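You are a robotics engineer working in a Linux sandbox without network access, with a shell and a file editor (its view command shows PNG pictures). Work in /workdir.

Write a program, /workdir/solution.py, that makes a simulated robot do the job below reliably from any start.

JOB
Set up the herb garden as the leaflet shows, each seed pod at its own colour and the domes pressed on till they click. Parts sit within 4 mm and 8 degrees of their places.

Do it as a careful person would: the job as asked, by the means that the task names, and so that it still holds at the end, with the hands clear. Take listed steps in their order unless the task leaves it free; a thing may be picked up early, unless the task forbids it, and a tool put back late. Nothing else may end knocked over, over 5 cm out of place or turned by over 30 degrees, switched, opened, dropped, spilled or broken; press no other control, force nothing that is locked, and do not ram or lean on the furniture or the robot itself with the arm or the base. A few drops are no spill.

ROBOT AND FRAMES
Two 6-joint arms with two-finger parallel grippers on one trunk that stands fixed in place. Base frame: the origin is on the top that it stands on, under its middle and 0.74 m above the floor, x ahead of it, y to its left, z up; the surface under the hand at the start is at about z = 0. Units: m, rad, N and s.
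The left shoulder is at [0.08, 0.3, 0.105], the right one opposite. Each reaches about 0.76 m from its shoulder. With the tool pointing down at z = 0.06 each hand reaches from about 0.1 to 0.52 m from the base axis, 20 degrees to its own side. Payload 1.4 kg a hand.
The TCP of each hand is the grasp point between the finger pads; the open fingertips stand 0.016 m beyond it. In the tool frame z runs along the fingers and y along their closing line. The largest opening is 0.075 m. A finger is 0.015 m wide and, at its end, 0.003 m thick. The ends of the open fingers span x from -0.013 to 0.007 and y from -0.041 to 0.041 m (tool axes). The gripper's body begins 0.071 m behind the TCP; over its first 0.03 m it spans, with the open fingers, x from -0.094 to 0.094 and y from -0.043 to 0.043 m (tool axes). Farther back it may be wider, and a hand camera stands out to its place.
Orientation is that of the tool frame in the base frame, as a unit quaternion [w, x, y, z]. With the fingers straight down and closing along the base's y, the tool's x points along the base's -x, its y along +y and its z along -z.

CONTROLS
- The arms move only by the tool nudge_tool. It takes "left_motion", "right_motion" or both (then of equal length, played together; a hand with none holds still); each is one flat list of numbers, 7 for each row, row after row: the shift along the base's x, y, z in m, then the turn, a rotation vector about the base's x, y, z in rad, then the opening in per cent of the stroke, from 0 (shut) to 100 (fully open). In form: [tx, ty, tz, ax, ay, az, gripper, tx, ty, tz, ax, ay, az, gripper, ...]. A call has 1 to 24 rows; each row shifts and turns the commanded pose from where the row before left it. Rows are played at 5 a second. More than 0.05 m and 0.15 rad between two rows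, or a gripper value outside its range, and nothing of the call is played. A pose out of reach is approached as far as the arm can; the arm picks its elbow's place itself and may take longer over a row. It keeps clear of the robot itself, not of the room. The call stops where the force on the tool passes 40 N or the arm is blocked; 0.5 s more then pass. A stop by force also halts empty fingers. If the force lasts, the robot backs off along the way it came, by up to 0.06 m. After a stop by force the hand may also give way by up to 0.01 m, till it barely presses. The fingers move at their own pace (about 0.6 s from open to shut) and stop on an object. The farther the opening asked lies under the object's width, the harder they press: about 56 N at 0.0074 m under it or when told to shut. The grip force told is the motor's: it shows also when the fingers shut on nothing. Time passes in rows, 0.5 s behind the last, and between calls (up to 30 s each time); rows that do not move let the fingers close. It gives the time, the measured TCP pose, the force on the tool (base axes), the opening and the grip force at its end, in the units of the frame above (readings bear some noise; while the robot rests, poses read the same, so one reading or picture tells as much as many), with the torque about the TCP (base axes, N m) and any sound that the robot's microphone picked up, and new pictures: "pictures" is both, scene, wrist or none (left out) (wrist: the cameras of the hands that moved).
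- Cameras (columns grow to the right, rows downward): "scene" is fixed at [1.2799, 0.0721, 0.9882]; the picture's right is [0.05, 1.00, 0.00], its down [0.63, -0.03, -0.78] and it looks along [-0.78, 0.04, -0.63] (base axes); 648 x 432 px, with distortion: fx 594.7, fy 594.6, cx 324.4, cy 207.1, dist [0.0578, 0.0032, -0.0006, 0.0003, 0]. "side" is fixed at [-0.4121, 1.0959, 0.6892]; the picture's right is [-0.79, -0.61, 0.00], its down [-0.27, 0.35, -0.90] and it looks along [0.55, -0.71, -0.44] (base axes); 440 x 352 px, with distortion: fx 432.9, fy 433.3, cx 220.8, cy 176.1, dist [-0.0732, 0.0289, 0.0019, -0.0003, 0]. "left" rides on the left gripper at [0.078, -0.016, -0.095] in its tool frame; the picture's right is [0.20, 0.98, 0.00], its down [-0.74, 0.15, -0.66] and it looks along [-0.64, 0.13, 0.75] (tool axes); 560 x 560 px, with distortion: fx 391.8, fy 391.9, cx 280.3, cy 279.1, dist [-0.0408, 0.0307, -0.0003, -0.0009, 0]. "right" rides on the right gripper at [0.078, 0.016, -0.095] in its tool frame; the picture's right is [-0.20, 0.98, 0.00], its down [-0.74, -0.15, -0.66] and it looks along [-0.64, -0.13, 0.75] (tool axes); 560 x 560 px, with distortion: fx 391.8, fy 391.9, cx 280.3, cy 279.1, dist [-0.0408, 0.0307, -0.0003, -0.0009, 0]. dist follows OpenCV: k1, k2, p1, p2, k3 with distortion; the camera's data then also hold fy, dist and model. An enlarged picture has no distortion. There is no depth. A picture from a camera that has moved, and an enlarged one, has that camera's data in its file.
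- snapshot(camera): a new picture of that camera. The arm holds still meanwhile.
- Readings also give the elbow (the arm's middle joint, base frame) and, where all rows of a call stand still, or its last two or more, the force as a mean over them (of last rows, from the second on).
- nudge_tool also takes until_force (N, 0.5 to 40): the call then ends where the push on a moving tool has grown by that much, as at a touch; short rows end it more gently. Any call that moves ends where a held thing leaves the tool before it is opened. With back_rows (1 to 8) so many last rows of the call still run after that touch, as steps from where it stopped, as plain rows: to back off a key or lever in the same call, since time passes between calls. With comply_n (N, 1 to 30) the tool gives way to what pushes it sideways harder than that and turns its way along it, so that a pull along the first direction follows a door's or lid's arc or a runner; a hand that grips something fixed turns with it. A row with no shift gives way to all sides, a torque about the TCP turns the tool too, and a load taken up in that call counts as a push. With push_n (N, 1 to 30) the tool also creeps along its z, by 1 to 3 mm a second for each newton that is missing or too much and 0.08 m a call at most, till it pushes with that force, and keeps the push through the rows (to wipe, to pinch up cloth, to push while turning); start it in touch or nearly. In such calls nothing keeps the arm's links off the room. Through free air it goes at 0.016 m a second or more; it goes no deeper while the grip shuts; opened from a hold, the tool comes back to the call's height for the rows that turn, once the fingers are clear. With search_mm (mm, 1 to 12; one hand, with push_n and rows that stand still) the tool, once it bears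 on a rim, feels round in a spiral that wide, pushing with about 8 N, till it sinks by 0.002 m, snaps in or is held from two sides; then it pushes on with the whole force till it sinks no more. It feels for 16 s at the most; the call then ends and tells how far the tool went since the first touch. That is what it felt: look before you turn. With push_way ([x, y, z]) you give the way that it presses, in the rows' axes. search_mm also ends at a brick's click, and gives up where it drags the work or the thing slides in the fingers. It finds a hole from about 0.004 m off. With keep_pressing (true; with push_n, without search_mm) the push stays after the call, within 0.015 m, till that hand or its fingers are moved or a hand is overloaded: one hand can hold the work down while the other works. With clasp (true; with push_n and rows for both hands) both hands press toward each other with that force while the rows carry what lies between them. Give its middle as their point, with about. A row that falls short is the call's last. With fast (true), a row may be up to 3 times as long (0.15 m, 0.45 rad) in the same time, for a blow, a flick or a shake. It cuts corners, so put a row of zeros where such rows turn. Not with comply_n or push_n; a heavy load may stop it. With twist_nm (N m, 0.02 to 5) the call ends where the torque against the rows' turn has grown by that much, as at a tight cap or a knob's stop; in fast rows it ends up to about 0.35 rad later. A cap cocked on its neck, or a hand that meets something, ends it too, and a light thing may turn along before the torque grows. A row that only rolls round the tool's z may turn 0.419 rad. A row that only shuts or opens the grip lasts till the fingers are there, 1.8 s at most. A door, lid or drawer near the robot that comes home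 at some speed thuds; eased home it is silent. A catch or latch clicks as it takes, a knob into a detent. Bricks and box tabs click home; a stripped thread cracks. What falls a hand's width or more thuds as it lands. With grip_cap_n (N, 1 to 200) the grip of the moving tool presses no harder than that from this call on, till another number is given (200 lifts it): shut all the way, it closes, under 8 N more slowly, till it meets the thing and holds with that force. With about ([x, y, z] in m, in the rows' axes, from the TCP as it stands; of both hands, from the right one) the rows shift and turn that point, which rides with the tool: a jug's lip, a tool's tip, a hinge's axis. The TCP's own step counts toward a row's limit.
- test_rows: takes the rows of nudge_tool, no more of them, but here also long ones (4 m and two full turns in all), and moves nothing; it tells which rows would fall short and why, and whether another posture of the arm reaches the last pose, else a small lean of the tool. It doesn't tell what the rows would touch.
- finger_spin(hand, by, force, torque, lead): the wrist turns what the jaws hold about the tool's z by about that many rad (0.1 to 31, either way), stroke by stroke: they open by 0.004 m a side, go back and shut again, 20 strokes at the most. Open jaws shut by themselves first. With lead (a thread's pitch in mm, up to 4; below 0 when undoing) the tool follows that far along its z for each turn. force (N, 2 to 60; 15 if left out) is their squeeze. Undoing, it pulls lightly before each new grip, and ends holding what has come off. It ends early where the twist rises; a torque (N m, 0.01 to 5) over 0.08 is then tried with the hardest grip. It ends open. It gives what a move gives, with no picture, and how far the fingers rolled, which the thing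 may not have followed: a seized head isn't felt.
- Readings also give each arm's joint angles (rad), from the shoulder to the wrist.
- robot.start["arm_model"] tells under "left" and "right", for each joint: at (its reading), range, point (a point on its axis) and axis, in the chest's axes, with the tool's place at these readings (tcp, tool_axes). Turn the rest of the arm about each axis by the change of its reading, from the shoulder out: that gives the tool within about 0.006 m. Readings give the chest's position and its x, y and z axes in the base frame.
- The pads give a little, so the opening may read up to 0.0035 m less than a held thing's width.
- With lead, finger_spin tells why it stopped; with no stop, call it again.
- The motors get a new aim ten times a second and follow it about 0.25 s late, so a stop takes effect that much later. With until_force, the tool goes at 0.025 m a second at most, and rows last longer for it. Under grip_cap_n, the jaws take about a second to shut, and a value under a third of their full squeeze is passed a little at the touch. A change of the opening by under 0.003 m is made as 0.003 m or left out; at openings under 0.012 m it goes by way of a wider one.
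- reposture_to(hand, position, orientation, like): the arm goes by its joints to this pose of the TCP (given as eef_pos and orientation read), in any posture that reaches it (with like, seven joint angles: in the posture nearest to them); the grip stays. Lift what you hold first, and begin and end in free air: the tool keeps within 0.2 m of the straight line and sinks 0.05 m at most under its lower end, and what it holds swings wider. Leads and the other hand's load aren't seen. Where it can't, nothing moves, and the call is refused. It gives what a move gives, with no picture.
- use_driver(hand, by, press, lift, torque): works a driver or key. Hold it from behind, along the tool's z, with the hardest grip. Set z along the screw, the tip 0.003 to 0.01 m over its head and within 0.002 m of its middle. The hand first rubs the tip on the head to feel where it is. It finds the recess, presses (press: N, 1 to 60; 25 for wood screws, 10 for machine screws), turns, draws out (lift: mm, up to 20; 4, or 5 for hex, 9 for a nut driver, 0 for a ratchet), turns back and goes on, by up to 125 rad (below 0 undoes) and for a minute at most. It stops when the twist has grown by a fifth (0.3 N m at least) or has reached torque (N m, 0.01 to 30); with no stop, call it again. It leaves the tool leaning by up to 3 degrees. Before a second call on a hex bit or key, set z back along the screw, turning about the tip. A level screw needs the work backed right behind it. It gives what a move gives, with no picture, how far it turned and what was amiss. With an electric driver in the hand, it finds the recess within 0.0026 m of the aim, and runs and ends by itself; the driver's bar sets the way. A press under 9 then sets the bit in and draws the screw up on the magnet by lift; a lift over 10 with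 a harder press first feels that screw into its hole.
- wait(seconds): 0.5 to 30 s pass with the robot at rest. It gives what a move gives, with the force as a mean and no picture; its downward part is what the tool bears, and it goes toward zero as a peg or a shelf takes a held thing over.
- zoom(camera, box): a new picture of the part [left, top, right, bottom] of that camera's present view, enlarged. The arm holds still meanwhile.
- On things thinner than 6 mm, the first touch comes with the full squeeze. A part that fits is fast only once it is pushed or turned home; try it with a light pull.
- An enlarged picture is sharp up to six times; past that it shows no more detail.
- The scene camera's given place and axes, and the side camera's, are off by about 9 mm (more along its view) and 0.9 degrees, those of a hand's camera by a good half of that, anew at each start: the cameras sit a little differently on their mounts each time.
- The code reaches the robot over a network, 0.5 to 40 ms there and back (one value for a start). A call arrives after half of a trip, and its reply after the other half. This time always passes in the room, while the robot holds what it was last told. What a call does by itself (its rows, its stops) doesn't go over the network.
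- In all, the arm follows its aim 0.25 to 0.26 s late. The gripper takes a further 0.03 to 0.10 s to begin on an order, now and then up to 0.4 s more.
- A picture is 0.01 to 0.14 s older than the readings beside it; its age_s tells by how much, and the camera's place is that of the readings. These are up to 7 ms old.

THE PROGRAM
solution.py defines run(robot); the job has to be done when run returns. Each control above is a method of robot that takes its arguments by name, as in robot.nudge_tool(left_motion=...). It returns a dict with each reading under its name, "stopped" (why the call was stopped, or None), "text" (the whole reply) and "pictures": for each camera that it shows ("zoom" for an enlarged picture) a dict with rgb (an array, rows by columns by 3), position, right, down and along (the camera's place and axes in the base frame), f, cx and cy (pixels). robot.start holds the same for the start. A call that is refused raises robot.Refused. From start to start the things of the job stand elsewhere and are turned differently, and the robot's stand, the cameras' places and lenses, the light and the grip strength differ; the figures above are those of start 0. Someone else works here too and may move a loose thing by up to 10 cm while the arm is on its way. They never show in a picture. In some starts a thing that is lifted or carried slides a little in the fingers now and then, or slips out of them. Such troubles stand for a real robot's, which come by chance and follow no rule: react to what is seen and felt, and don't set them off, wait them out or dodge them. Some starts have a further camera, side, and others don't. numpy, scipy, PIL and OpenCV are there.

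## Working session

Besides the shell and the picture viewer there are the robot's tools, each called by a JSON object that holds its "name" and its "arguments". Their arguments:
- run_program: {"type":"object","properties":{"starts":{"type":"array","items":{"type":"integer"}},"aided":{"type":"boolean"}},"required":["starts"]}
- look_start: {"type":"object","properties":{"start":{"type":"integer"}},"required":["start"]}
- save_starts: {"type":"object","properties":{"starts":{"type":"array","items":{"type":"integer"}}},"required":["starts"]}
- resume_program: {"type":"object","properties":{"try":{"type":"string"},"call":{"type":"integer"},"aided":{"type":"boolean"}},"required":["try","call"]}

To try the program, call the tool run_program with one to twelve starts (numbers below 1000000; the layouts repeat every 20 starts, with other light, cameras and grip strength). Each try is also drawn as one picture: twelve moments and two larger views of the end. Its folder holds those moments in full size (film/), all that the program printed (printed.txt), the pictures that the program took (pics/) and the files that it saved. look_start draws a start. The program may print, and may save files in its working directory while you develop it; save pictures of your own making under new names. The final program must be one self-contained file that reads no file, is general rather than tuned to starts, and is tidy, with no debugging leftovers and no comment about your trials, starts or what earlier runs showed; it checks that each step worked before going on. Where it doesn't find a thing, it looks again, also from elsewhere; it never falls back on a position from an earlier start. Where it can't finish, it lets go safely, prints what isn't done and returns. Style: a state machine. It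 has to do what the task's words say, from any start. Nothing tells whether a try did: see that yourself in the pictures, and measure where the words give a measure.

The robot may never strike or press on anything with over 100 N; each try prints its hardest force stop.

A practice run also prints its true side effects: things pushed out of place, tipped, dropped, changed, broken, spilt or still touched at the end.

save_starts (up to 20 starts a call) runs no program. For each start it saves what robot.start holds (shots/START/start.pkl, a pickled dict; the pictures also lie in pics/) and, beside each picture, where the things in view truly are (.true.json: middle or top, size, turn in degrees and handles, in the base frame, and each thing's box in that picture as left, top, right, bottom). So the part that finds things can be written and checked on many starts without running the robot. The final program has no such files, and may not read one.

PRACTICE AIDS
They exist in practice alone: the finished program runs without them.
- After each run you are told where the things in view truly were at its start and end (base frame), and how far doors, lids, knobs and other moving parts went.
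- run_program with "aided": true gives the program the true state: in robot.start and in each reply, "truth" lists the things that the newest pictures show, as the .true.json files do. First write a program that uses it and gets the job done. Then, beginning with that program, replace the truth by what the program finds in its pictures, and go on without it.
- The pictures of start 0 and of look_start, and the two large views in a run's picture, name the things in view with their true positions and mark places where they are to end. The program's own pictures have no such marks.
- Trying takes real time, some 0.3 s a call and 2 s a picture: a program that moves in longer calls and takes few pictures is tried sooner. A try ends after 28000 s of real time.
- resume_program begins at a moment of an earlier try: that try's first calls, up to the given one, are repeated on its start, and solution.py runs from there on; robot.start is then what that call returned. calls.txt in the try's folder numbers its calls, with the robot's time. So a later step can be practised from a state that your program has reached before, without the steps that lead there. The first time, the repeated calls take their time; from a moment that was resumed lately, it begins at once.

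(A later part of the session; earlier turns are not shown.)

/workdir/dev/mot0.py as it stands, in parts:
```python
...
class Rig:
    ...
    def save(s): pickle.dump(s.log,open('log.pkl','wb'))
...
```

View /workdir/seq_326.png

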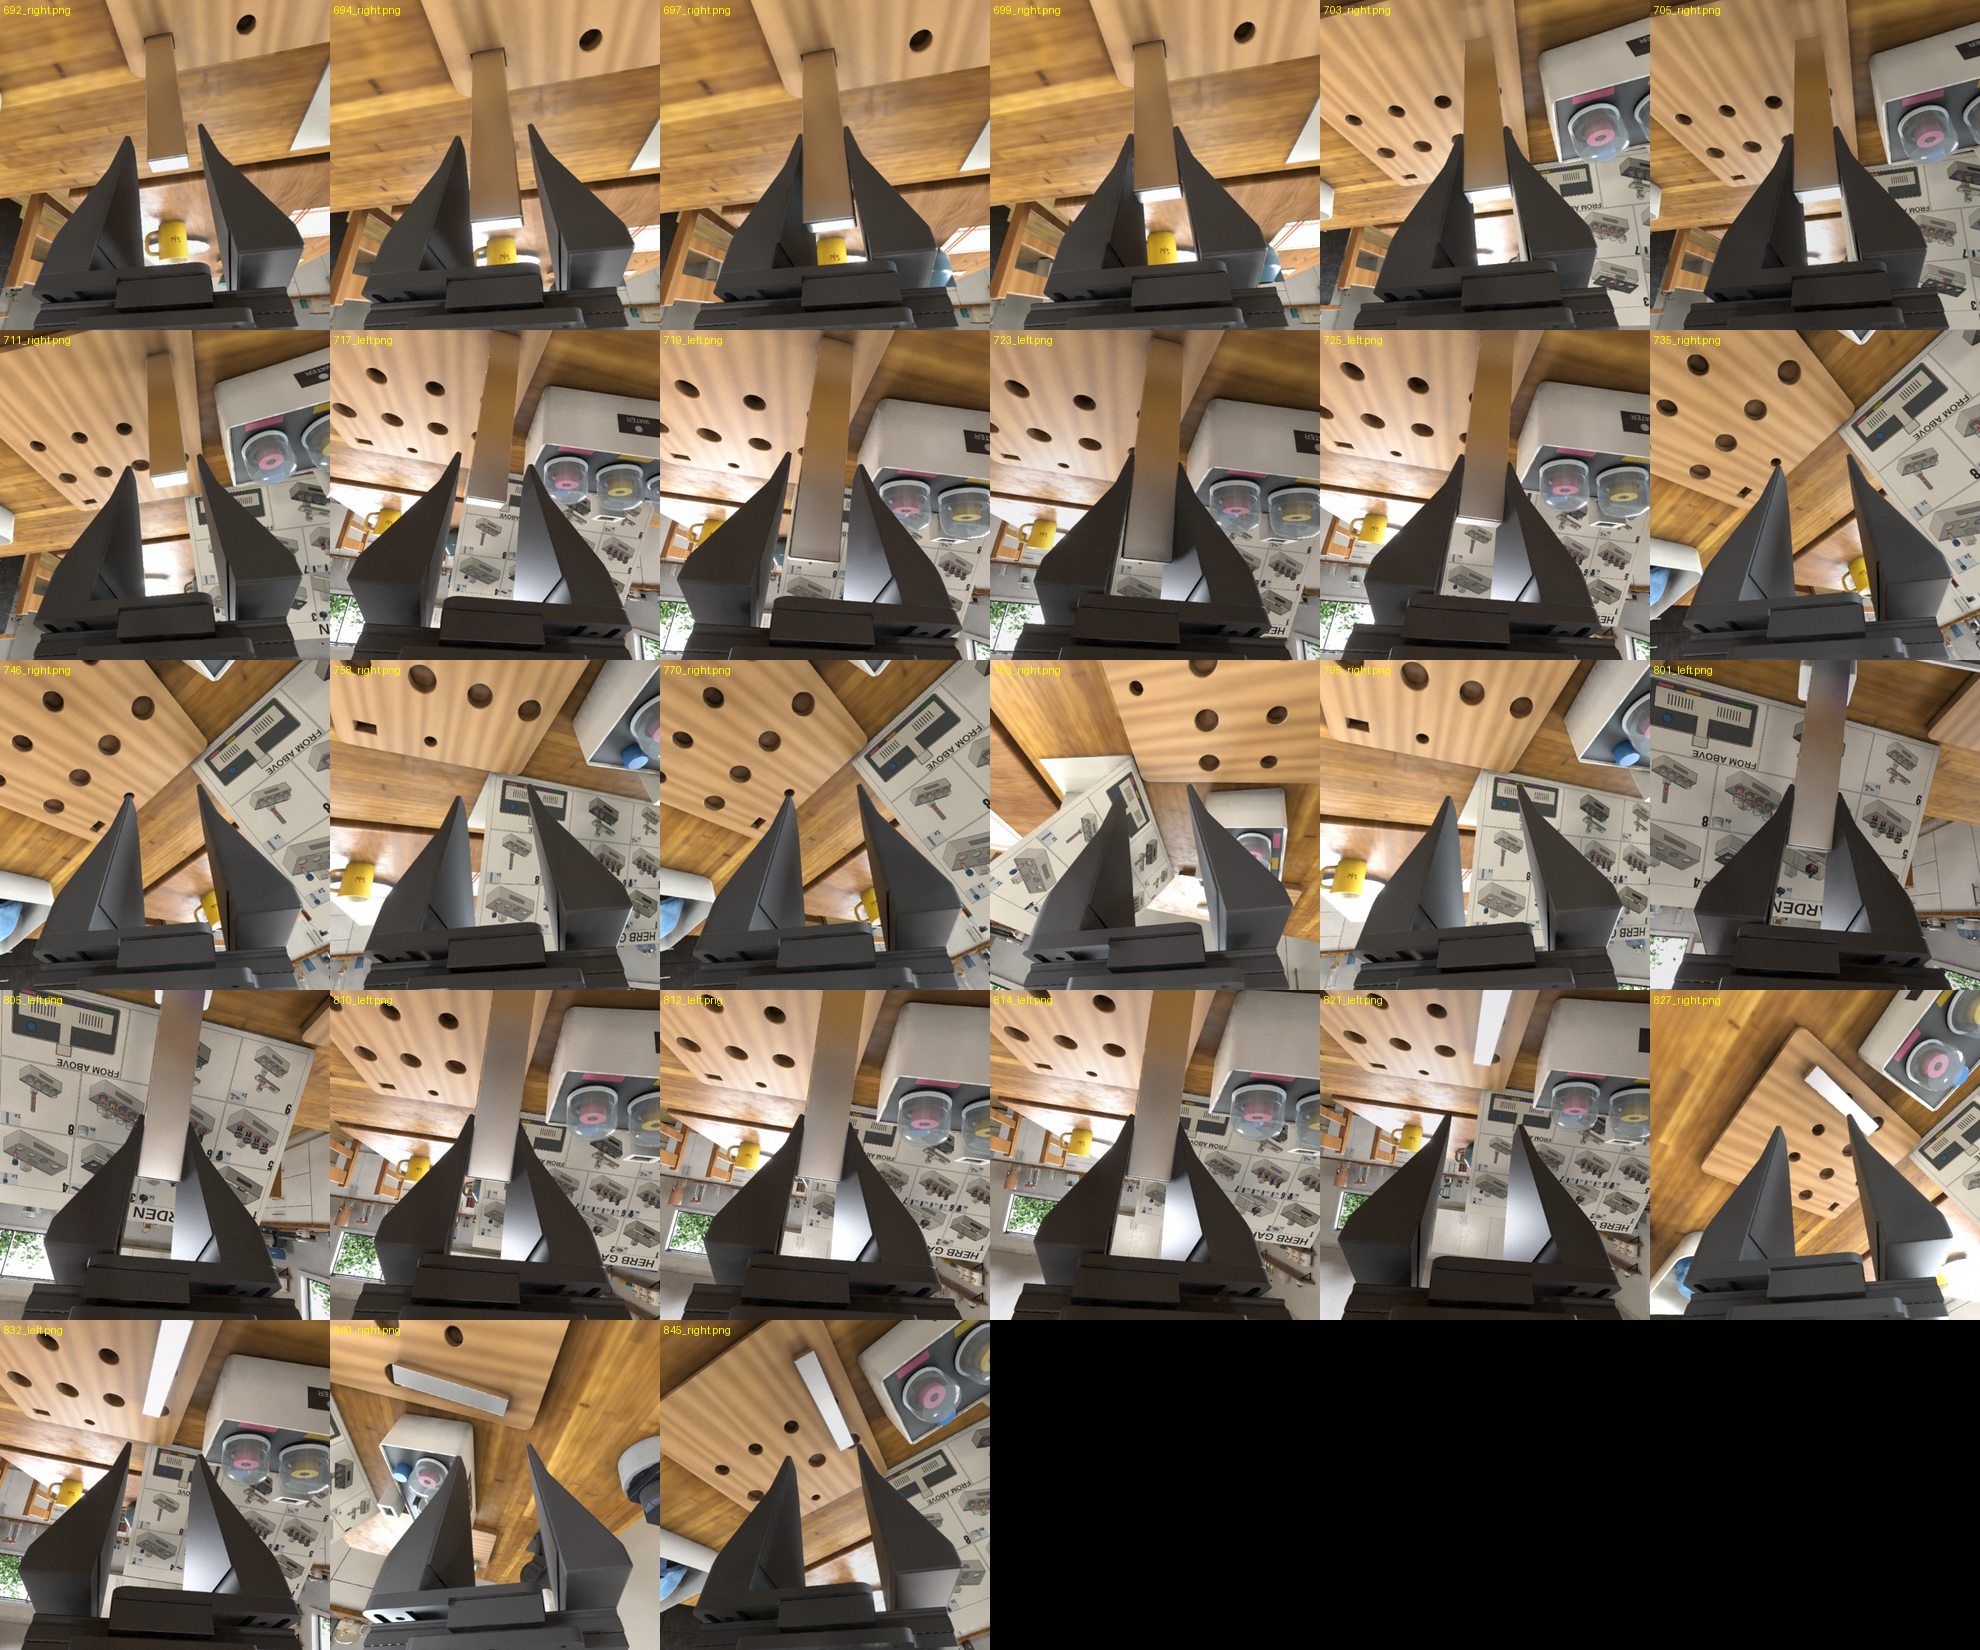

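```bash
cd /workdir && cat src/g_world.py
```

```text
# ----------------------------------------------------------------------------------------------
# Finding the things and keeping them in sight.

SURVEY_FLOOR = 0.16
WORK_AREA = np.array([0.12, -0.42, -2 * MM]), np.array([0.53, 0.7, 20 * MM])
# Where the left hand's camera looks, as x, y and roll; the right one mirrors it.
OUTLOOKS = ((0.33, 0.5, 60), (0.36, 0.3, 0), (0.28, 0.11, -90), (0.38, 0, -30), (0.24, -0.02, -30), (0.24, -0.17, -30))
WATCH_ROLL, WATCH_SLANT = 60 * DEG, 40 * DEG
MOST_SQUASH = 2.6 * MM
MOST_SIDESLIP = 7 * MM    # of the fingers on a part that they still hold
MOST_CANDIDATES = 8
AMPLE_EVIDENCE = 0.6    # more than one view can give
STRAIGHT_EDGES = 0.17   # the further support that a lying rod needs, since many things on a table look like one


@dataclass(eq=False)
class Candidate:
    """A place where a scan suspects a thing."""
    score: float
    view: View
    seen: np.ndarray    # the pose in the camera's frame
    resting: tuple      # its attitude and the height of what it rests on


class World:
    def __init__(self, robot):
        self.belief = Filter()
        self.rig = Rig(robot, self.belief)
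        self.everything = [Thing(kind, spec.shape, Frame(self.belief, None, self.belief.add(np.eye(4), np.zeros(6))))
                           for kind, spec in KINDS.items() for _ in range(spec.count)]
        self.tank = next(thing for thing in self.everything if thing.kind == "tank")
        self.label_votes = np.zeros((len(POT_HOLES), len(POD_COLOURS)))
        self.mirages = []    # kinds and places of what seemed a thing and was none
        self.bounds = ()     # two corners of where things have been seen on the table

    @property
    def things(self):
        """The things whose places are known."""
        lost = [thing.frame for thing in self.everything if not thing.found]
        return [thing for thing in self.everything if not any(thing.frame.hangs_on(frame) for frame in lost)]

    def complete(self):
        return all(thing.found for thing in self.everything)

    def on_tank(self, thing):
        return thing.frame.hangs_on(self.tank.frame)

    def lose(self, thing):
        thing.frame.hang_on(None)
        thing.shape, thing.found = KINDS[thing.kind].shape, False

    def taken(self):
        return Solids([(thing.frame.pose(), thing.shape) for thing in self.things])

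    def note_bounds(self):
        points = [point for thing in self.things if thing.frame.parent is None for point in thing.points()]
        if points:
            self.bounds = np.min([*self.bounds, *points], axis=0), np.max([*self.bounds, *points], axis=0)

    def room(self, arm, without=None, floor=20 * MM, alone=True):
        """The room that an arm has; alone, that is, once the other one is parked."""
        other = self.rig.other(arm)
        moving = [arm.hand] + ([without.frame] if without else [])
        things = [thing for thing in self.things if not any(thing.frame.hangs_on(frame) for frame in moving)]
        return Room(arm, things, other.placed_shapes(parking(other) if alone else other.joints), self.bounds or WORK_AREA, floor)

    def travel(self, arm, goal, **options):
        """Goes along a route; where a leg falls short, it makes up for that before the next one."""
        if margin(goal) < 0:
            raise Blocked
        legs = self.room(arm, alone=False, **options).route(goal)
        for leg in legs:
            self.rig.sweep(arm, *leg)
            if leg is not legs[-1] and arm.short_of(leg[-1]) > 8 * MM:
                self.rig.sweep(arm, leg[-1])

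    def approach(self, arm, tool):
        """Parks the other arm and travels to a pose among the things. An arm that ends far off has met one of them."""
        self.park(self.rig.other(arm))
        goal = arm.joints_for(tool)
        self.travel(arm, goal)
        if arm.short_of(goal) > 16 * MM:
            raise Blocked

    def rise(self, arm, height):
        self.rig.sweep(arm, *self.room(arm).climb(arm.joints, height))

    def park(self, arm, **options):
        if not parked(arm):
            self.travel(arm, parking(arm), **options)

    def watch(self, arm, point):
        """Points an arm's camera at a place from the side, for as long as the other arm works there."""
        q = self.room(arm, floor=0.1, alone=False).lookout(point, 0.25, WATCH_ROLL * arm.side, WATCH_SLANT)
        if q is not None:
            self.travel(arm, q)
            for each in self.rig.arms:
                self.belief.loosen(each.chain.link, np.full(6, 0.3 * DEG))

    def fit(self, view, things=None):
        things = self.things if things is None else things
        return Fit(self.belief, view, things, [thing for thing in self.things if thing not in things])

    def hold_on(self, thing):
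        """The point of a thing that lies between the pads, or None if it is in no hand."""
        held = any(thing.frame.parent is arm.hand for arm in self.rig.arms)
        return apply(inverse(thing.frame.link.value), PAD) if held else None

    def loosen(self, thing, sigma):
        hold = self.hold_on(thing)
        self.belief.loosen(thing.frame.link, sigma, pivot=np.zeros(3) if hold is None else hold)

    def observe(self, view, *wanted):
        """Fits all things to a view. Wanted ones that fit poorly are also sought somewhat farther off."""
        before, holds = self.belief.state(), {thing: self.hold_on(thing) for thing in wanted}
        fit = self.fit(view)
        for thing, scale in itertools.product(wanted, (1, 2.2)):
            spec, held = KINDS[thing.kind], holds[thing] is not None
            if fit.share(thing) and fit.support(thing) < spec.convincing:
                first = self.belief.state()
                self.belief.restore(before)
                self.loosen(thing, scale * spec.doubt(held, thing.frame.parent is None))
                loosened, second = self.belief.state(), self.fit(view)
                limits = MOST_SIDESLIP, MOST_SIDESLIP, spec.slide * MM
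                likely = not held or np.linalg.norm((self.hold_on(thing) - holds[thing]) / limits) < 1
                if likely and second.support(thing) > max(fit.support(thing) + 0.08, min(0.9 * spec.convincing, 0.52)):
                    fit, before = second, loosened
                else:
                    self.belief.restore(first)
        for thing, sight in fit.seen.items():
            if thing.kind == "deck":
                self.read_labels(sight)
        return fit

    def measure_squash(self, arm, thing, width):
        """Finds how far the grip has just squashed a thing. Narrower than its shape, it would seem to have moved off."""
        def distance():
            return np.linalg.norm((thing.frame.pose() - arm.camera.pose())[:3, 3])

        view, before, start, whole = self.rig.view(arm), self.belief.state(), distance(), KINDS[thing.kind].shape
        axis, options = unit(thing.frame.link.value[1, :3] * [1, 1, 0]), []
        for share in np.arange(0, MOST_SQUASH / width, 0.003):
            thing.shape = whole.squashed(axis, share)
            support = self.fit(view, [thing]).support(thing)
            options.append((abs(distance() - start) / (20 * MM) - support, share))
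            self.belief.restore(before)
        thing.shape = whole.squashed(axis, min(options)[1])

    def read_labels(self, sight):
        layers = DIRECTIONS + np.array([COLOUR_NAMES.index(colour) for colour in POD_COLOURS])
        for spot, pixel in zip(sight.spots_shown, sight.pixels[len(sight.shown):]):
            if sight.thing.shape.colours[spot] == "label":
                hole = np.abs(np.array(POT_HOLES)[:, 1] * MM - sight.thing.shape.spots[spot, 1]).argmin()
                self.label_votes[hole] += sight.view.evidence(layers, pixel, 1.0)

    def label_colours(self):
        """The colours of the deck's labels, hole by hole."""
        votes = self.label_votes / np.maximum(self.label_votes.sum(1, keepdims=True), 1)
        return [POD_COLOURS[k] for k in linear_sum_assignment(-votes)[1]]

    def calibrate(self, arm):
        """Finds from the fingers in its picture how the hand's camera sits and what colour cast it has."""
        view = self.rig.view(arm)
        Fit(self.belief, view, [Thing("gripper", gripper_shape(arm.width), arm.hand)])
        grey = np.median(view.rgb[2::4, 2::4][view.covered], axis=0) + 1
        arm.balance = GRIPPER_GREY * grey.mean() / grey

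    @contextlib.contextmanager
    def glance(self, arm, point, distance, roll, floor=SURVEY_FLOOR):
        """Points the hand's camera at a place and gives a list with the view, which is empty if it can't get there."""
        q, views = self.room(arm, floor=floor).lookout(point, distance, roll), []
        if q is not None:
            self.park(self.rig.other(arm), floor=floor)
            self.travel(arm, q, floor=floor)
            views.append(self.rig.view(arm, keep=True))
        try:
            yield views
        finally:
            for view in views:
                self.belief.remove(view.camera.parent.link)

    def nearest_arms(self, point):
        return sorted(self.rig.arms, key=lambda arm: np.linalg.norm(arm.foot.pose()[:3, 3] - point) + 0.2 * bool(arm.held))

    def outlooks(self):
        return [(arm, np.array([x, y * arm.side, 0.03]), 0.36, roll * arm.side * DEG)
                for arm in self.rig.arms for x, y, roll in OUTLOOKS if y * arm.side > WORK_AREA[0][1]]

    def survey(self):
        """Looks the table over from above with both hands and finds what things these views show."""
        for arm in self.rig.arms:
            self.rise(arm, 0.22)
            self.rig.sweep(arm, parking(arm))
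            self.calibrate(arm)
        with contextlib.ExitStack() as glances:
            views = [view for outlook in self.outlooks() for view in glances.enter_context(self.glance(*outlook))]
            evidence = {thing: strength for kind in KINDS for thing, strength in self.discover(kind, views).items()}
        for thing, strength in evidence.items():
            if strength < AMPLE_EVIDENCE and not KINDS[thing.kind].large:
                self.confirm(thing, self.nearest_arms(thing.middle()), SURVEY_FLOOR)

    def search(self, enough, near, hints=(), fallen=()):
        """Looks for the missing things, first around a place and then everywhere, until enough are found.

        hints are rows of a thing, a frame and a pose in it where that thing may well be.
        Things of the fallen kinds are also sought lying down."""
        tops = [thing.points()[:, 2].max() for thing in self.everything if self.on_tank(thing) and not self.tank.found]
        floor = max([SURVEY_FLOOR] + tops)
        arms = self.nearest_arms(near)
        outlooks = [(arm, near, 0.3, RANDOM.choice((-60, 0, 60)) * DEG) for arm in (arms[0], *arms)]
        outlooks += sorted(self.outlooks(), key=lambda outlook: np.linalg.norm(outlook[1] - near))
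        for outlook in outlooks:
            with self.glance(*outlook, floor) as views:
                for view in views:
                    self.review(view)
                    self.follow_up(hints, view)
                new = [thing for kind in KINDS for thing in self.discover(kind, views)]
                new += [thing for kind in fallen for thing in self.discover(kind, views, fallen=True)]
            for thing in new:
                self.confirm(thing, (outlook[0], self.rig.other(outlook[0])), floor)
            if views and enough():
                return
        self.mirages.clear()

    def follow_up(self, hints, view):
        for thing, parent, local in hints:
            middle = apply((parent.pose() if parent else np.eye(4)) @ local, thing.shape.extent()[0])
            if not thing.found and self.free_for(thing, middle):
                self.adopt(thing, parent, local, view, [view])

    def inspect(self, thing, arms, floor=0.1):
        """How well a look from a new side, by the first arm that gets one, bears a thing out; None if there is none."""
        for arm in arms:
            distance, roll = 0.16 + 1.5 * thing.shape.extent()[1], RANDOM.choice((-60, 60)) * DEG
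            with self.glance(arm, thing.middle(), distance, roll, floor) as views:
                for fit in [self.observe(view, thing) for view in views]:
                    if fit.share(thing) > 0.2:
                        return fit.support(thing)
        return None

    def confirm(self, thing, arms, floor):
        """Forgets a thing that one view has shown if a view from elsewhere does not bear it out."""
        middle, support = thing.middle(), self.inspect(thing, arms, floor)
        if support is not None and support < 0.8 * KINDS[thing.kind].convincing:
            self.dismiss(thing, middle)

    def dismiss(self, thing, middle):
        """Takes a thing for a mirage, so that the next search passes its place over."""
        self.mirages.append((thing.kind, middle))
        self.lose(thing)
        thing.frame.put(None, np.eye(4), np.zeros(6))

    def free_for(self, thing, middle):
        """Whether no other thing of its kind is known to be at this place."""
        return all(np.linalg.norm(other.middle() - middle) > 20 * MM for other in self.things if other.kind == thing.kind)

    def review(self, view):
        """Gives up the loose things that a view should show plainly and does not."""
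        fit = self.observe(view)
        for thing in fit.missed:
            if thing.frame.parent is None and fit.share(thing) > 0.5:
                self.lose(thing)

    def discover(self, kind, views, fallen=False):
        """Scans views for the missing things of a kind, takes up those that are borne out best and tells how well."""
        spec, taken = KINDS[kind], self.taken()
        missing = [thing for thing in self.everything if thing.kind == kind and not thing.found]
        candidates, new = [], {}
        for view, (rest, low, high) in itertools.product(views, self.haunts(kind, fallen) if missing else ()):
            scan = Scan(spec.shape, view, rest, spec.headings if abs(rest[2, 2]) > 0.99 else 2 * np.pi)
            candidates += [Candidate(score, view, inverse(view.camera.pose()) @ place, (rest, (low[2] + high[2]) / 2))
                           for score, place in scan.best(low, high, taken, 2 + len(missing))]
        candidates.sort(key=lambda candidate: -candidate.score)
        for thing in missing:
            before, taken, options = self.belief.state(), self.taken(), []
            for candidate in [each for each in candidates if self.vacant(kind, each, taken)][:MOST_CANDIDATES]:
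                evidence = self.adopt(thing, candidate.view.camera, candidate.seen, candidate.view, views, candidate.resting)
                if evidence:
                    options.append((evidence, self.belief.state()))
                else:
                    candidates.remove(candidate)
                self.belief.restore(before)
            thing.found = bool(options)
            if options:
                new[thing], state = max(options, key=lambda option: option[0])
                self.belief.restore(state)
        return new

    def vacant(self, kind, candidate, taken):
        """Whether a candidate's place is neither taken nor known to be a mirage."""
        middle = apply(candidate.view.camera.pose() @ candidate.seen, KINDS[kind].shape.extent()[0])
        refuted = any(other == kind and np.linalg.norm(place - middle) < 12 * MM for other, place in self.mirages)
        return not refuted and taken.distance(middle[None])[0] > 4 * MM

    def haunts(self, kind, fallen):
        """Rows of an attitude in which a kind of thing may rest and two corners of where it may do so."""
        spec, (low, high) = KINDS[kind], np.array(WORK_AREA)
        if spec.large:
            low[2] = high[2] = 0 if kind == "tank" else 12 * MM
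        if not fallen:
            return [(np.eye(4), low, high)]
        rows = [(rest, low, high) for rest in spec.rests()]
        for deck in self.things:
            if deck.kind == "deck" and self.on_tank(deck) and spec.shape.extent()[1] < 50 * MM:
                corners = deck.points().min(0), deck.points().max(0)
                corners[0][2], corners[1][2] = deck.frame.pose()[2, 3] + np.array([2, 12]) * MM
                rows += [(rest, *corners) for rest in (np.eye(4), *spec.rests())]
        return rows

    def adopt(self, thing, parent, local, first, views, resting=None):
        """Takes a thing up at a pose in some frame, if a first view and then the others bear that out, and tells how well.

        resting is its attitude and the height of what it rests on."""
        belief, spec, frame, before = self.belief, KINDS[thing.kind], thing.frame, self.belief.state()
        tilt = 3 if resting or spec.large else 6
        frame.put(parent, local, spread(7 if resting else 3, (tilt, tilt, 4 if spec.headings else 0.1)))
        frame.hang_on(None)
        if resting:
            rest, height = resting
            place = frame.pose() @ inverse(rest)
            level = pose((*place[:2, 3], height), rot(Z, heading(place))) @ rest
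            tilt = 0.4 if rest[2, 2] > 0.99 else 3
            frame.pin(None, level, spread((99, 99, 0.5 if thing is self.tank else 7), (tilt, tilt, 99)), rest)
        thing.found, evidence = True, []
        convincing = spec.convincing + (STRAIGHT_EDGES if spec.rod and lying(frame.pose()) else 0)
        for view in sorted(views, key=lambda view: view is not first):
            fit = self.fit(view, [thing])
            if view is first and fit.support(thing) < convincing:
                break
            evidence.append(fit.share(thing) * np.array([1, fit.support(thing), fit.tint(thing), fit.support(thing) ** 2]))
        share, support, tint, strength = sum(evidence, np.zeros(4))
        thing.found = share > 0.35 and support > 0.7 * spec.convincing * share and tint > 0.2 * share
        if not thing.found:
            belief.restore(before)
        return strength * thing.found
```

```bash
cd /workdir && cat src/e_arm.py; cat dev/log.py | head -120
```

```text
# ----------------------------------------------------------------------------------------------
# The arms.

HAND_TRANSIENT = spread(0.7, 0.22)
FRICTION_LAG = np.array([0.3, 0.9, 0.5, 0.4, 0.42, 0.42]) * DEG
SOFTNESS = 1.1 * MM    # by which the command lies below the tool for each newton that it pushes with
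FULL_WIDTH = 75 * MM
WIND_UP = 10 * MM


class Trouble(Exception):
    """Something has not gone as planned."""


class Slipped(Trouble):
    """The held part has left the fingers."""


class Blocked(Trouble):
    """The arm was stopped, or cannot get where it should go."""


class Unseen(Trouble):
    """A thing is not where it was."""


def camera_pose(picture):
    u, _, v = np.linalg.svd(np.column_stack([picture["right"], picture["down"], picture["along"]]))
    return pose(picture["position"], u @ v)


def camera_mount(side):
    return camera_pose({"position": (0.078, -0.016 * side, -0.095), "right": (0.2016 * side, 0.9795, 0),
                        "down": (-0.7393, 0.1522 * side, -0.6559), "along": (-0.6425, 0.1322 * side, 0.7548)})


class Arm:
    """An arm's frames in the filter, and its motion in joint readings."""

    def __init__(self, name, belief, reply):
        self.name, self.side, self.belief = name, SIDES[name], belief

        def link(parent, value, sigma):
            return Frame(belief, parent, belief.add(value, sigma))

        self.foot = link(None, foot(self.side), spread((6, 6, 4), 0.7))
        offsets = belief.add(np.zeros(6), np.array([1, 1.5, 1.5, 2.5, 2.5, 2.5]) * DEG)
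        self.chain = JointFrame(belief, self.foot, offsets, self.side, np.zeros(6))
        self.flange = link(self.chain, np.eye(4), spread(1.5, 0.5))
        self.hand = link(self.flange, np.eye(4), HAND_TRANSIENT)
        self.camera = link(self.hand, camera_mount(self.side), spread((3.2, 3.2, 5.5), 0.25))
        self.balance = np.ones(3)
        self.chain.joints = np.delete(reply[name + "_joint angles"], 2)
        self.read(reply)
        self.opening, self.held, self.least_width = FULL_WIDTH, None, 0.0
        self.command, self.way = self.joints, np.zeros(6)

    @property
    def joints(self):
        return self.chain.joints

    def read(self, reply):
        """Takes the readings over; the tool's position refines the coarsely rounded joint angles."""
        q = np.delete(reply[self.name + "_joint angles"], 2)
        slopes = tool_slopes(self.side, q)
        miss = reply[self.name + "_eef_pos"] - (foot(self.side) @ forward(self.side, q)[0])[:3, 3]
        q = q + slopes.T @ np.linalg.solve(slopes @ slopes.T + 0.1 * np.eye(3), miss)
        moved = np.abs(q - self.joints).max()
        if moved > 0.15 * DEG:
            keep = 0.9 * np.exp(-moved / (25 * DEG))
            self.hand.link.value = exp(keep * log(self.hand.link.value))
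            self.belief.loosen(self.hand.link, HAND_TRANSIENT * np.sqrt(1 - keep ** 2), keep)
        self.chain.joints = q
        self.width, self.force = reply[self.name + "_width"], np.array(reply[self.name + "_wrist_force"])

    def tool_at(self, q):
        """Where the tool truly is at these readings."""
        return self.foot.pose() @ forward(self.side, q + self.chain.link.value)[0] @ self.tool_error()

    def short_of(self, q):
        return np.linalg.norm((self.hand.pose() - self.tool_at(q))[:3, 3])

    def tool_error(self):
        return self.flange.link.value @ self.hand.link.value

    def joints_for(self, tool):
        """The readings at which the tool truly is at this pose, or None."""
        q = backward(self.side, inverse(self.foot.pose()) @ tool @ inverse(self.tool_error()))
        return None if q is None else q - self.chain.link.value

    def placed_shapes(self, q, whole=True):
        """The solids of the hand at these readings and, if the whole arm is wanted, of its links and camera."""
        hand = self.tool_at(q)
        placed = [(hand, gripper_shape(self.width))]
        if whole:
            links, corners = Shape(), np.vstack([np.eye(3), -np.eye(3)])
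            points = forward(self.side, q + self.chain.link.value)[1][:5] / MM
            for start, end in zip(points, points[1:]):
                links.solid(np.vstack([start + 62 * corners, end + 62 * corners]))
            rod = apply(inverse(self.foot.pose()) @ hand, np.array([(86, -18 * self.side, -104), (0, 0, -140)]) * MM) / MM
            links.solid(np.vstack([rod[0] + 25 * corners, rod[1] + 10 * corners]))
            placed.append((self.foot.pose(), links))
        return placed

    def balls(self, q, opening):
        """Centres and radii of balls that cover the hand and forearm at these readings, and the hand's gap to the upper arm."""
        centres, radii = hand_balls(self.side, round(opening, 3))
        centres = apply(self.tool_at(q), centres)
        shoulder, elbow, wrist = apply(self.foot.pose(), forward(self.side, q + self.chain.link.value)[1][1:4])
        along = np.clip((centres - shoulder) @ (elbow - shoulder) / UPPER_ARM ** 2, -0.4, 1)
        gap = (np.linalg.norm(centres - shoulder - along[:, None] * (elbow - shoulder), axis=1) - radii).min() - 44 * MM
        links = [wrist + (elbow - wrist) * share for share in (0, 0.3, 0.6)]
        return np.vstack([centres, links]), np.r_[radii, [45 * MM] * 3], gap


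@functools.lru_cache(maxsize=None)
def hand_balls(side, opening):
    half = opening / MM / 2
    finger = [(4, 1.7, 14.7, 2.2), (-5.5, 1.7, 12.5, 2.2), *((x, 2.7, 3, 3) for x in (4, -5, -14)),
              *((x, 4, -11, 4.5) for x in (3, -7, -16, -25)), *((x, 7, -27, 8) for x in (-1, -18, -35)),
              *((x, 11, -45, 12) for x in (-5, -27, -50))]
    balls = [(x, g * (half + y), z, r) for x, y, z, r in finger for g in (1, -1)]
    balls += [(x, g * (half + 20), -72, 22) for x in (-70, -38, -6) for g in (-1, -0.33, 0.33, 1)]
    balls += [(-44, 0, -120, 42), (-44, 0, -175, 45), (86, -18 * side, -104, 21), (45, -10 * side, -122, 14)]
    balls = np.array(balls) * MM
    return balls[:, :3], balls[:, 3]


class Rig:
    """The robot's controls: moves that allow for the joints' friction, and pictures."""

    def __init__(self, robot, belief):
        self.robot, self.belief = robot, belief
        self.arms = [Arm(name, belief, robot.start) for name in SIDES]
        self.reply, self.clicks = robot.start, 0

    def other(self, arm):
        return self.arms[1 - self.arms.index(arm)]

    def call(self, control, **arguments):
        try:
            reply = getattr(self.robot, control)(**arguments)
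        except self.robot.Refused as refusal:
            for arm in self.arms:
                arm.command = arm.joints
            raise Blocked from refusal
        self.clicks += any(sound in str(reply.get("heard")) for sound in ("snap", "click"))
        return reply

    def send(self, arm, commands, **options):
        """Sends joint commands as the rows of one call. Returns whether they were all played."""
        rows, before = [], forward(arm.side, arm.command)[0]
        for arm.command in commands:
            after = forward(arm.side, arm.command)[0]
            rows += [*(after - before)[:3, 3], *rotvec(after[:3, :3] @ before[:3, :3].T), 100 * arm.opening / FULL_WIDTH]
            before = after
        self.reply = self.call("nudge_tool", **{arm.name + "_motion": [float(v) for v in rows]}, **options)
        for each in self.arms:
            each.read(self.reply)
        if self.reply["stopped"]:
            arm.command, arm.way = arm.joints, np.zeros(6)
        return not self.reply["stopped"]

    def play(self, arm, commands, **options):
        """Plays any number of joint commands and minds the held part. Returns False where an expected touch ends them."""
        commands = [q for a, b in zip([arm.command, *commands], commands) for q in joint_path(arm.side, a, b, 0.045, 0.135)]
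        played = all(self.send(arm, commands[k:k + 24], **options) for k in range(0, len(commands), 24))
        if arm.held and not played:
            self.send(arm, [arm.command] * 4)
        if arm.held and arm.width < arm.least_width:
            raise Slipped
        if not played and not {"until_force", "push_n"} & set(options):
            raise Blocked
        return played

    def follow(self, arm, path, **options):
        """Leads the joint readings along a path; each command lies ahead by the friction's lag.

        Rows are relative, so in free air the next ones also make up for what is left of the way."""
        commands, before, run = [], arm.joints, np.zeros(6)
        for q in path:
            way = np.where(np.abs(q - before) > 0.02 * DEG, np.sign(q - before), arm.way)
            run = np.where(way == arm.way, run, 0) + np.abs(q - before)
            arm.way, before = way, q
            commands.append(q + way * FRICTION_LAG)
        played = self.play(arm, commands + commands[-1:], **options)
        if "until_force" not in options:
            left = path[-1] - arm.joints
            arm.command = arm.command - left + np.clip(left, -DEG, DEG) * np.where(run > 0.3 * DEG, 0.2, 0.6)
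        return played

    def sweep(self, arm, *stops):
        """Moves by the joints through some waypoints, easing in and out."""
        path = [arm.joints]
        for stop in stops:
            path += joint_path(arm.side, path[-1], stop, 0.0044, 0.015)
        count = len(path) // 5 + 2
        shares = (1 - np.cos(np.pi * np.arange(1, count + 1) / count)) / 2
        self.follow(arm, [path[round(share * (len(path) - 1))] for share in shares])

    def glide(self, arm, tool, step=8 * MM, **options):
        """Moves the tool along a straight line, as far as the arm reaches."""
        start = arm.hand.pose()
        travel, turn = (tool - start)[:3, 3], rotvec(tool[:3, :3] @ start[:3, :3].T)
        count = int(max(np.linalg.norm(travel) / step, np.linalg.norm(turn) / 0.06)) + 1
        path = [arm.joints_for(pose(start[:3, 3] + travel * k / count, rot(unit(turn), np.linalg.norm(turn) * k / count) @ start[:3, :3]))
                for k in range(1, count + 1)]
        path = list(itertools.takewhile(lambda q: margin(q) > 0.015, path))
        if path:
            self.follow(arm, path, **options)

    def settle(self, arm, tool, onward, point, tolerance):
        """Brings a point that rides with the tool to its goal, with the joints wound up for going onward."""
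        goal, ahead = (arm.joints_for(pose(onward * length) @ tool) for length in (0, WIND_UP))
        if min(margin(goal), margin(ahead)) < 0:
            raise Blocked
        back = goal - np.where(ahead > goal, 1, -1) * np.maximum(np.abs(ahead - goal), 0.45 * DEG)
        back = np.clip(back, JOINTS_LOW + 0.01, JOINTS_HIGH - 0.01)
        for _ in range(4):
            self.follow(arm, joint_path(arm.side, arm.joints, back, 0.008, 0.05) + [back, (back + goal) / 2, goal, goal])
            miss = apply(arm.hand.pose(), point) - apply(tool, point)
            if np.linalg.norm(np.cross(miss, onward)) < tolerance and abs(miss @ onward) < 2 * MM:
                break
            if np.linalg.norm(miss) > 4 * MM and np.linalg.norm(arm.force) > 16:
                raise Blocked

    def withdraw(self, arm, tool):
        """Glides to a pose, and once more if the arm falls short of it."""
        for _ in range(2):
            if np.linalg.norm((tool - arm.hand.pose())[:3, 3]) > 5 * MM:
                self.glide(arm, tool)

    def lower(self, arm, tool):
        """Glides down to a pose or until something bears the tool; a stop that friction alone has made doesn't count."""
        for _ in range(3):
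            self.glide(arm, tool, step=4 * MM, until_force=12)
            if not self.reply["stopped"] or arm.force[2] > 7:
                break

    def press(self, arm, force):
        """Pushes down with a force, which stays until it is eased."""
        self.play(arm, [arm.command] * 12, push_n=force, push_way=[0.0, 0.0, -1.0])
        arm.command = arm.joints
        self.belief.loosen(arm.hand.link, HAND_TRANSIENT)

    def ease(self, arm):
        """Takes the downward push off the soft joints."""
        for _ in range(3):
            sunk = backward(arm.side, raised(forward(arm.side, arm.joints)[0], -SOFTNESS * arm.force[2]))
            if arm.force[2] < 4 or sunk is None:
                break
            arm.command = sunk
            self.play(arm, [(sunk + arm.joints) / 2, arm.joints, arm.joints])
        arm.command, arm.way = arm.joints, np.zeros(6)

    def open_to(self, arm, opening, force=None):
        """Moves the fingers. That shakes the joints free of their friction, so the commands first give up their lead."""
        if arm.way.any():
            arm.way = np.zeros(6)
            self.play(arm, [arm.joints])
        arm.opening = float(np.clip(opening, 0, FULL_WIDTH))
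        options = {"grip_cap_n": force} if force else {}
        self.play(arm, [arm.command] * (5 if force else 2), **options)

    def view(self, arm, keep=False):
        """A new picture from a hand's camera. A kept view stays valid after the arm moves."""
        picture, camera = self.call("snapshot", camera=arm.name)["pictures"][arm.name], arm.camera
        if keep:
            chain = JointFrame(self.belief, arm.foot, arm.chain.link, arm.side, arm.joints)
            hand = Frame(self.belief, Frame(self.belief, chain, arm.flange.link), self.belief.add(np.eye(4), HAND_TRANSIENT))
            camera = Frame(self.belief, hand, arm.camera.link)
        solids = Solids([placed for each in self.arms for placed in each.placed_shapes(each.joints, each is not arm)])
        return View(picture, camera, arm.balance, solids)


def joint_path(side, start, goal, step, turn):
    """Even steps of the joints, none of which shifts or turns the tool by much more than is given."""
    tools = [forward(side, start + (goal - start) * k / 6)[0] for k in range(7)]
    size = max(max(np.linalg.norm((b - a)[:3, 3]) / step, np.linalg.norm(rotvec(b[:3, :3] @ a[:3, :3].T)) / turn)
               for a, b in zip(tools, tools[1:]))
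    count = int(6 * size) + 1
    return [start + (goal - start) * k / count for k in range(1, count + 1)]


# ===== logging wrapper =====
import json
_cfg = CFG
def _hm(T): return np.r_[T[:3, 3] * 1e3, rotvec(T[:3, :3]) / DEG]
def _rep(fit, wanted=()):
    return ' '.join(f"{'' if g is fit.seen else '!'}{t.kind.split()[0]}:{s.support()[0]*100:.0f}/{s.share*10:.0f}{'' if s.support()[1] > .3 else 'c%.0f' % (s.support()[1]*100)}" for g in (fit.seen, fit.missed) for t, s in g.items() if t in wanted or not wanted)
def _draw(fit):
    im = fit.view.rgb.copy()
    for group, c in ((fit.seen, (0, 255, 0)), (fit.missed, (255, 0, 0))):
        for s in group.values():
            for u, n in zip(s.pixels, s.normals):
                t = n[::-1] * [1, -1] * 1.2; cv2.line(im, tuple(((u - t) * 16).round().astype(int)), tuple(((u + t) * 16).round().astype(int)), c, 1, cv2.LINE_AA, 4)
    return im[::-1, ::-1] if im.shape[0] == im.shape[1] else im
_out = open('log.txt', 'w', buffering=1)
_print = print; _rec = open('replies.pkl', 'wb')
def P(*a): _print(' '.join(' '.join(map(str, a)).split()), file=_out)
def print(*a, **k): P(*a); _print(*a, **k)
class Spy2(Spy):
    def __getattr__(s, name):
        def call(**kw):
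            try: r = getattr(s.r, name)(**kw)
            except s.Refused as e: P('REFUSED', name, e); raise
            s.n += 1
            if r.get('truth'): s.__dict__['truth'] = r['truth']
            pickle.dump((s.n, name, {**r, 'pictures': {k: {**v, 'rgb': None} for k, v in (r.get('pictures') or {}).items()}}), _rec); _rec.flush()
            extra = [l for l in r['text'].split('\n') if l and not l.startswith(('left_', 'right_', 'time', 'chest')) and 'joints allow' not in l and 'stops so far' not in l]
            if name not in ('snapshot', 'zoom'):
                opts = {k: v for k, v in kw.items() if not k.endswith('motion')}
                a = 'left' if 'left_motion' in kw else 'right'
                if extra or r['stopped'] or opts: P('#%d' % s.n, ' '.join(f'{k[:6]}={v}' for k, v in opts.items() if k != 'push_way'), ('!! ' if extra else '') + ' '.join(extra)[:160], 'F', np.array(r[a + '_wrist_force']).round().astype(int), 'w %.1f g %.0f' % (r[a + '_width'] * 1e3, r[a + '_grip_force']), 'z %.1f' % (r[a + '_eef_pos'][2] * 1e3))
            elif r.get('heard'): P('#%d' % s.n, '!! heard', r['heard'])
            return r
        return call
_observe = World.observe
def _obs(self, view, *wanted):
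    fit = _observe(self, view, *wanted); j = _job[0]; n = self.rig.robot.n; msg = ''
    try:
        if j.part and j.part in self.things and j.plan and j.step and j.step.base and wanted:
            hand = inverse(j.arm.hand.pose()) @ j.part.frame.pose() @ j.plan.tool
            seat = inverse(j.target()) @ j.part.frame.pose()
            msg = 'hand ' + str(_hm(hand)) + (' seat ' + str(_hm(seat)) if np.hypot(*seat[:2, 3]) < .03 else '')
    except Exception as e: msg = repr(e)
    P('@%d' % n, _rep(fit, wanted), msg)
    if _cfg.get('draw'): cv2.imwrite(f'o{n:04d}.jpg', _draw(fit)[:, :, ::-1], [cv2.IMWRITE_JPEG_QUALITY, 85])
    return fit
World.observe = _obs
_adopt = World.adopt
def _ad(self, thing, parent, local, first, views, resting=None):
    r = _adopt(self, thing, parent, local, first, views, resting)
    if r and _job[0].steps[0].part:
        P('adopt', thing.kind, 'scan' if resting else 'hint', _hm(thing.frame.pose()).round())
        if _cfg.get('draw'):
            st = self.belief.state(); cv2.imwrite(f'a{self.rig.robot.n:04d}_{thing.kind[:4]}.jpg', _draw(self.fit(first, [thing]))[:, :, ::-1]); self.belief.restore(st)
    return r
World.adopt = _ad
_settle = Rig.settle
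def _set(self, arm, tool, onward, point, tolerance):
    F = Rig.follow; ms = []
    def f(s, *a, **k):
        r = F(s, *a, **k); ms.append(np.linalg.norm(np.cross(apply(arm.hand.pose(), point) - apply(tool, point), onward)) * 1e3); return r
    Rig.follow = f
    try: _settle(self, arm, tool, onward, point, tolerance)
    finally: Rig.follow = F; P('settle', np.array(ms))
Rig.settle = _set
_send = Rig.send; _mot = open('mot.txt', 'w', buffering=1)
def _sd(self, arm, commands, **o):
    q0, c0 = arm.joints, arm.command
    try: return _send(self, arm, commands, **o)
    finally: _print(json.dumps(dict(n=self.robot.n, arm=arm.name, by=' '.join(sys._getframe(k).f_code.co_name for k in (3, 4)), o=list(o), q0=q0.round(5).tolist(), c0=c0.round(5).tolist(), c=np.round(commands, 5).tolist(), q=arm.joints.round(5).tolist(), way=arm.way.tolist(), F=arm.force.tolist(), held=arm.held and arm.held.kind, stop=bool(self.reply['stopped']))), file=_mot)
Rig.send = _sd
_job = [None]
def run(robot):
    if _cfg.get('load'):
        if isinstance(_cfg['load'], dict): _cfg['load'] = _cfg['load'][min(_cfg['load'], key=lambda t: abs(t - robot.start['time']))]
        job, state, n = pickle.load(open(_cfg['load'], 'rb')); job.rig.robot = Spy2(robot, n); state = State[state]
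        for a, b in zip(job.steps, leaflet()): a.seat = b.seat
        for t in job.world.everything: t.shape = KINDS[t.kind].shape
        for a in job.rig.arms: q = a.joints; a.read(robot.start); a.command = a.command + a.joints - q
    else:
        job, state = Job(Spy2(robot)), State.SURVEY
    if _cfg.get('only'): job.steps = [s for s in job.steps if s.kind in _cfg['only']]
    _job[0] = job; t0 = time.time()
    if 'extra' in globals() and extra(job): return
    while state is not State.DONE:
        n = job.rig.robot.n
        P(f"{state.name} n={n} t={job.rig.reply['time']:.0f} {job.step.kind if state is not State.CHOOSE else ''}", f'!! {type(job.trouble).__name__} {[a.kind for a in job.trouble.args if isinstance(a, Thing)]}' if state is State.RECOVER else '')
        if state.name in _cfg.get('save', ('CHOOSE',)):
            tr, job.trouble = job.trouble, job.trouble and type(job.trouble)(*job.trouble.args)
            pickle.dump((job, state.name, n), open(f'j{n:04d}_{state.name}.pkl', 'wb'))
        if _cfg.get('stop') and state is State.CHOOSE and sum(s.part is not None for s in job.steps) >= _cfg['stop']: state = State.FINISH
        if _cfg.get('limit') and job.step.setbacks >= _cfg['limit'] and not job.arm.held: state = State.FINISH
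        before = state; state = job.advance(state)
        if before is State.SURVEY: P(' | '.join(f"{t.kind} {np.r_[t.frame.pose()[:3, 3] * 1e3, heading(t.frame.pose()) / DEG].round().astype(int)}" for t in job.world.things))
        if state is State.REACH:
            a, b = job.part.frame.pose() @ job.plan.tool, job.plan.goal @ job.plan.tool
            P(f"plan {job.arm.name} {'' if job.base else 'STAGE'} cost {job.plan.cost:.1f} tilt {np.arccos(-a[2,2])/DEG:.0f} az {np.arctan2(-a[1,0],-a[0,0])/DEG:.0f}>{np.arctan2(-b[1,0],-b[0,0])/DEG:.0f} {job.plan.grip.point} from {(job.part.frame.pose()[:3,3]*1e3).round()}")
    P('labels', job.world.label_votes.round().astype(int).tolist())
    P('real', round(time.time() - t0))
```

```bash
cd /workdir && ls runs/048_start326/film; cat runs/048_start326/pics/801_left.json | head -c 900; python - <<'E'
from PIL import Image
import glob
f=glob.glob('/workdir/runs/048_start326/film/10_*')[0]
im=Image.open(f).convert('RGB').crop((130,0,450,280)).resize((960,840),Image.LANCZOS)
o=Image.new('RGB',(2080,840)); o.paste(im,(0,0))
o.paste(Image.open('/workdir/runs/048_start326/pics/801_left.png').convert('RGB'),(960,0))
o.paste(Image.open('/workdir/runs/048_start326/pics/814_left.png').convert('RGB'),(1520,0))
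o.save('/workdir/f_326.png')
E
```

```text
00_0s.png
01_37s.png
02_108s.png
03_154s.png
04_223s.png
05_319s.png
06_492s.png
07_672s.png
08_874s.png
09_1026s.png
10_1207s.png
11_1375s.png
{"position": [0.2751, 0.1416, 0.2617], "right": [-0.2029, 0.9771, -0.0647], "down": [0.3725, 0.1381, 0.9177], "along": [0.9055, 0.1621, -0.392], "f": 391.8, "cx": 280.3, "cy": 279.1, "fy": 391.9, "dist": [-0.0408, 0.0307, -0.0003, -0.0009, 0], "model": "radial", "age_s": 0.042}
```

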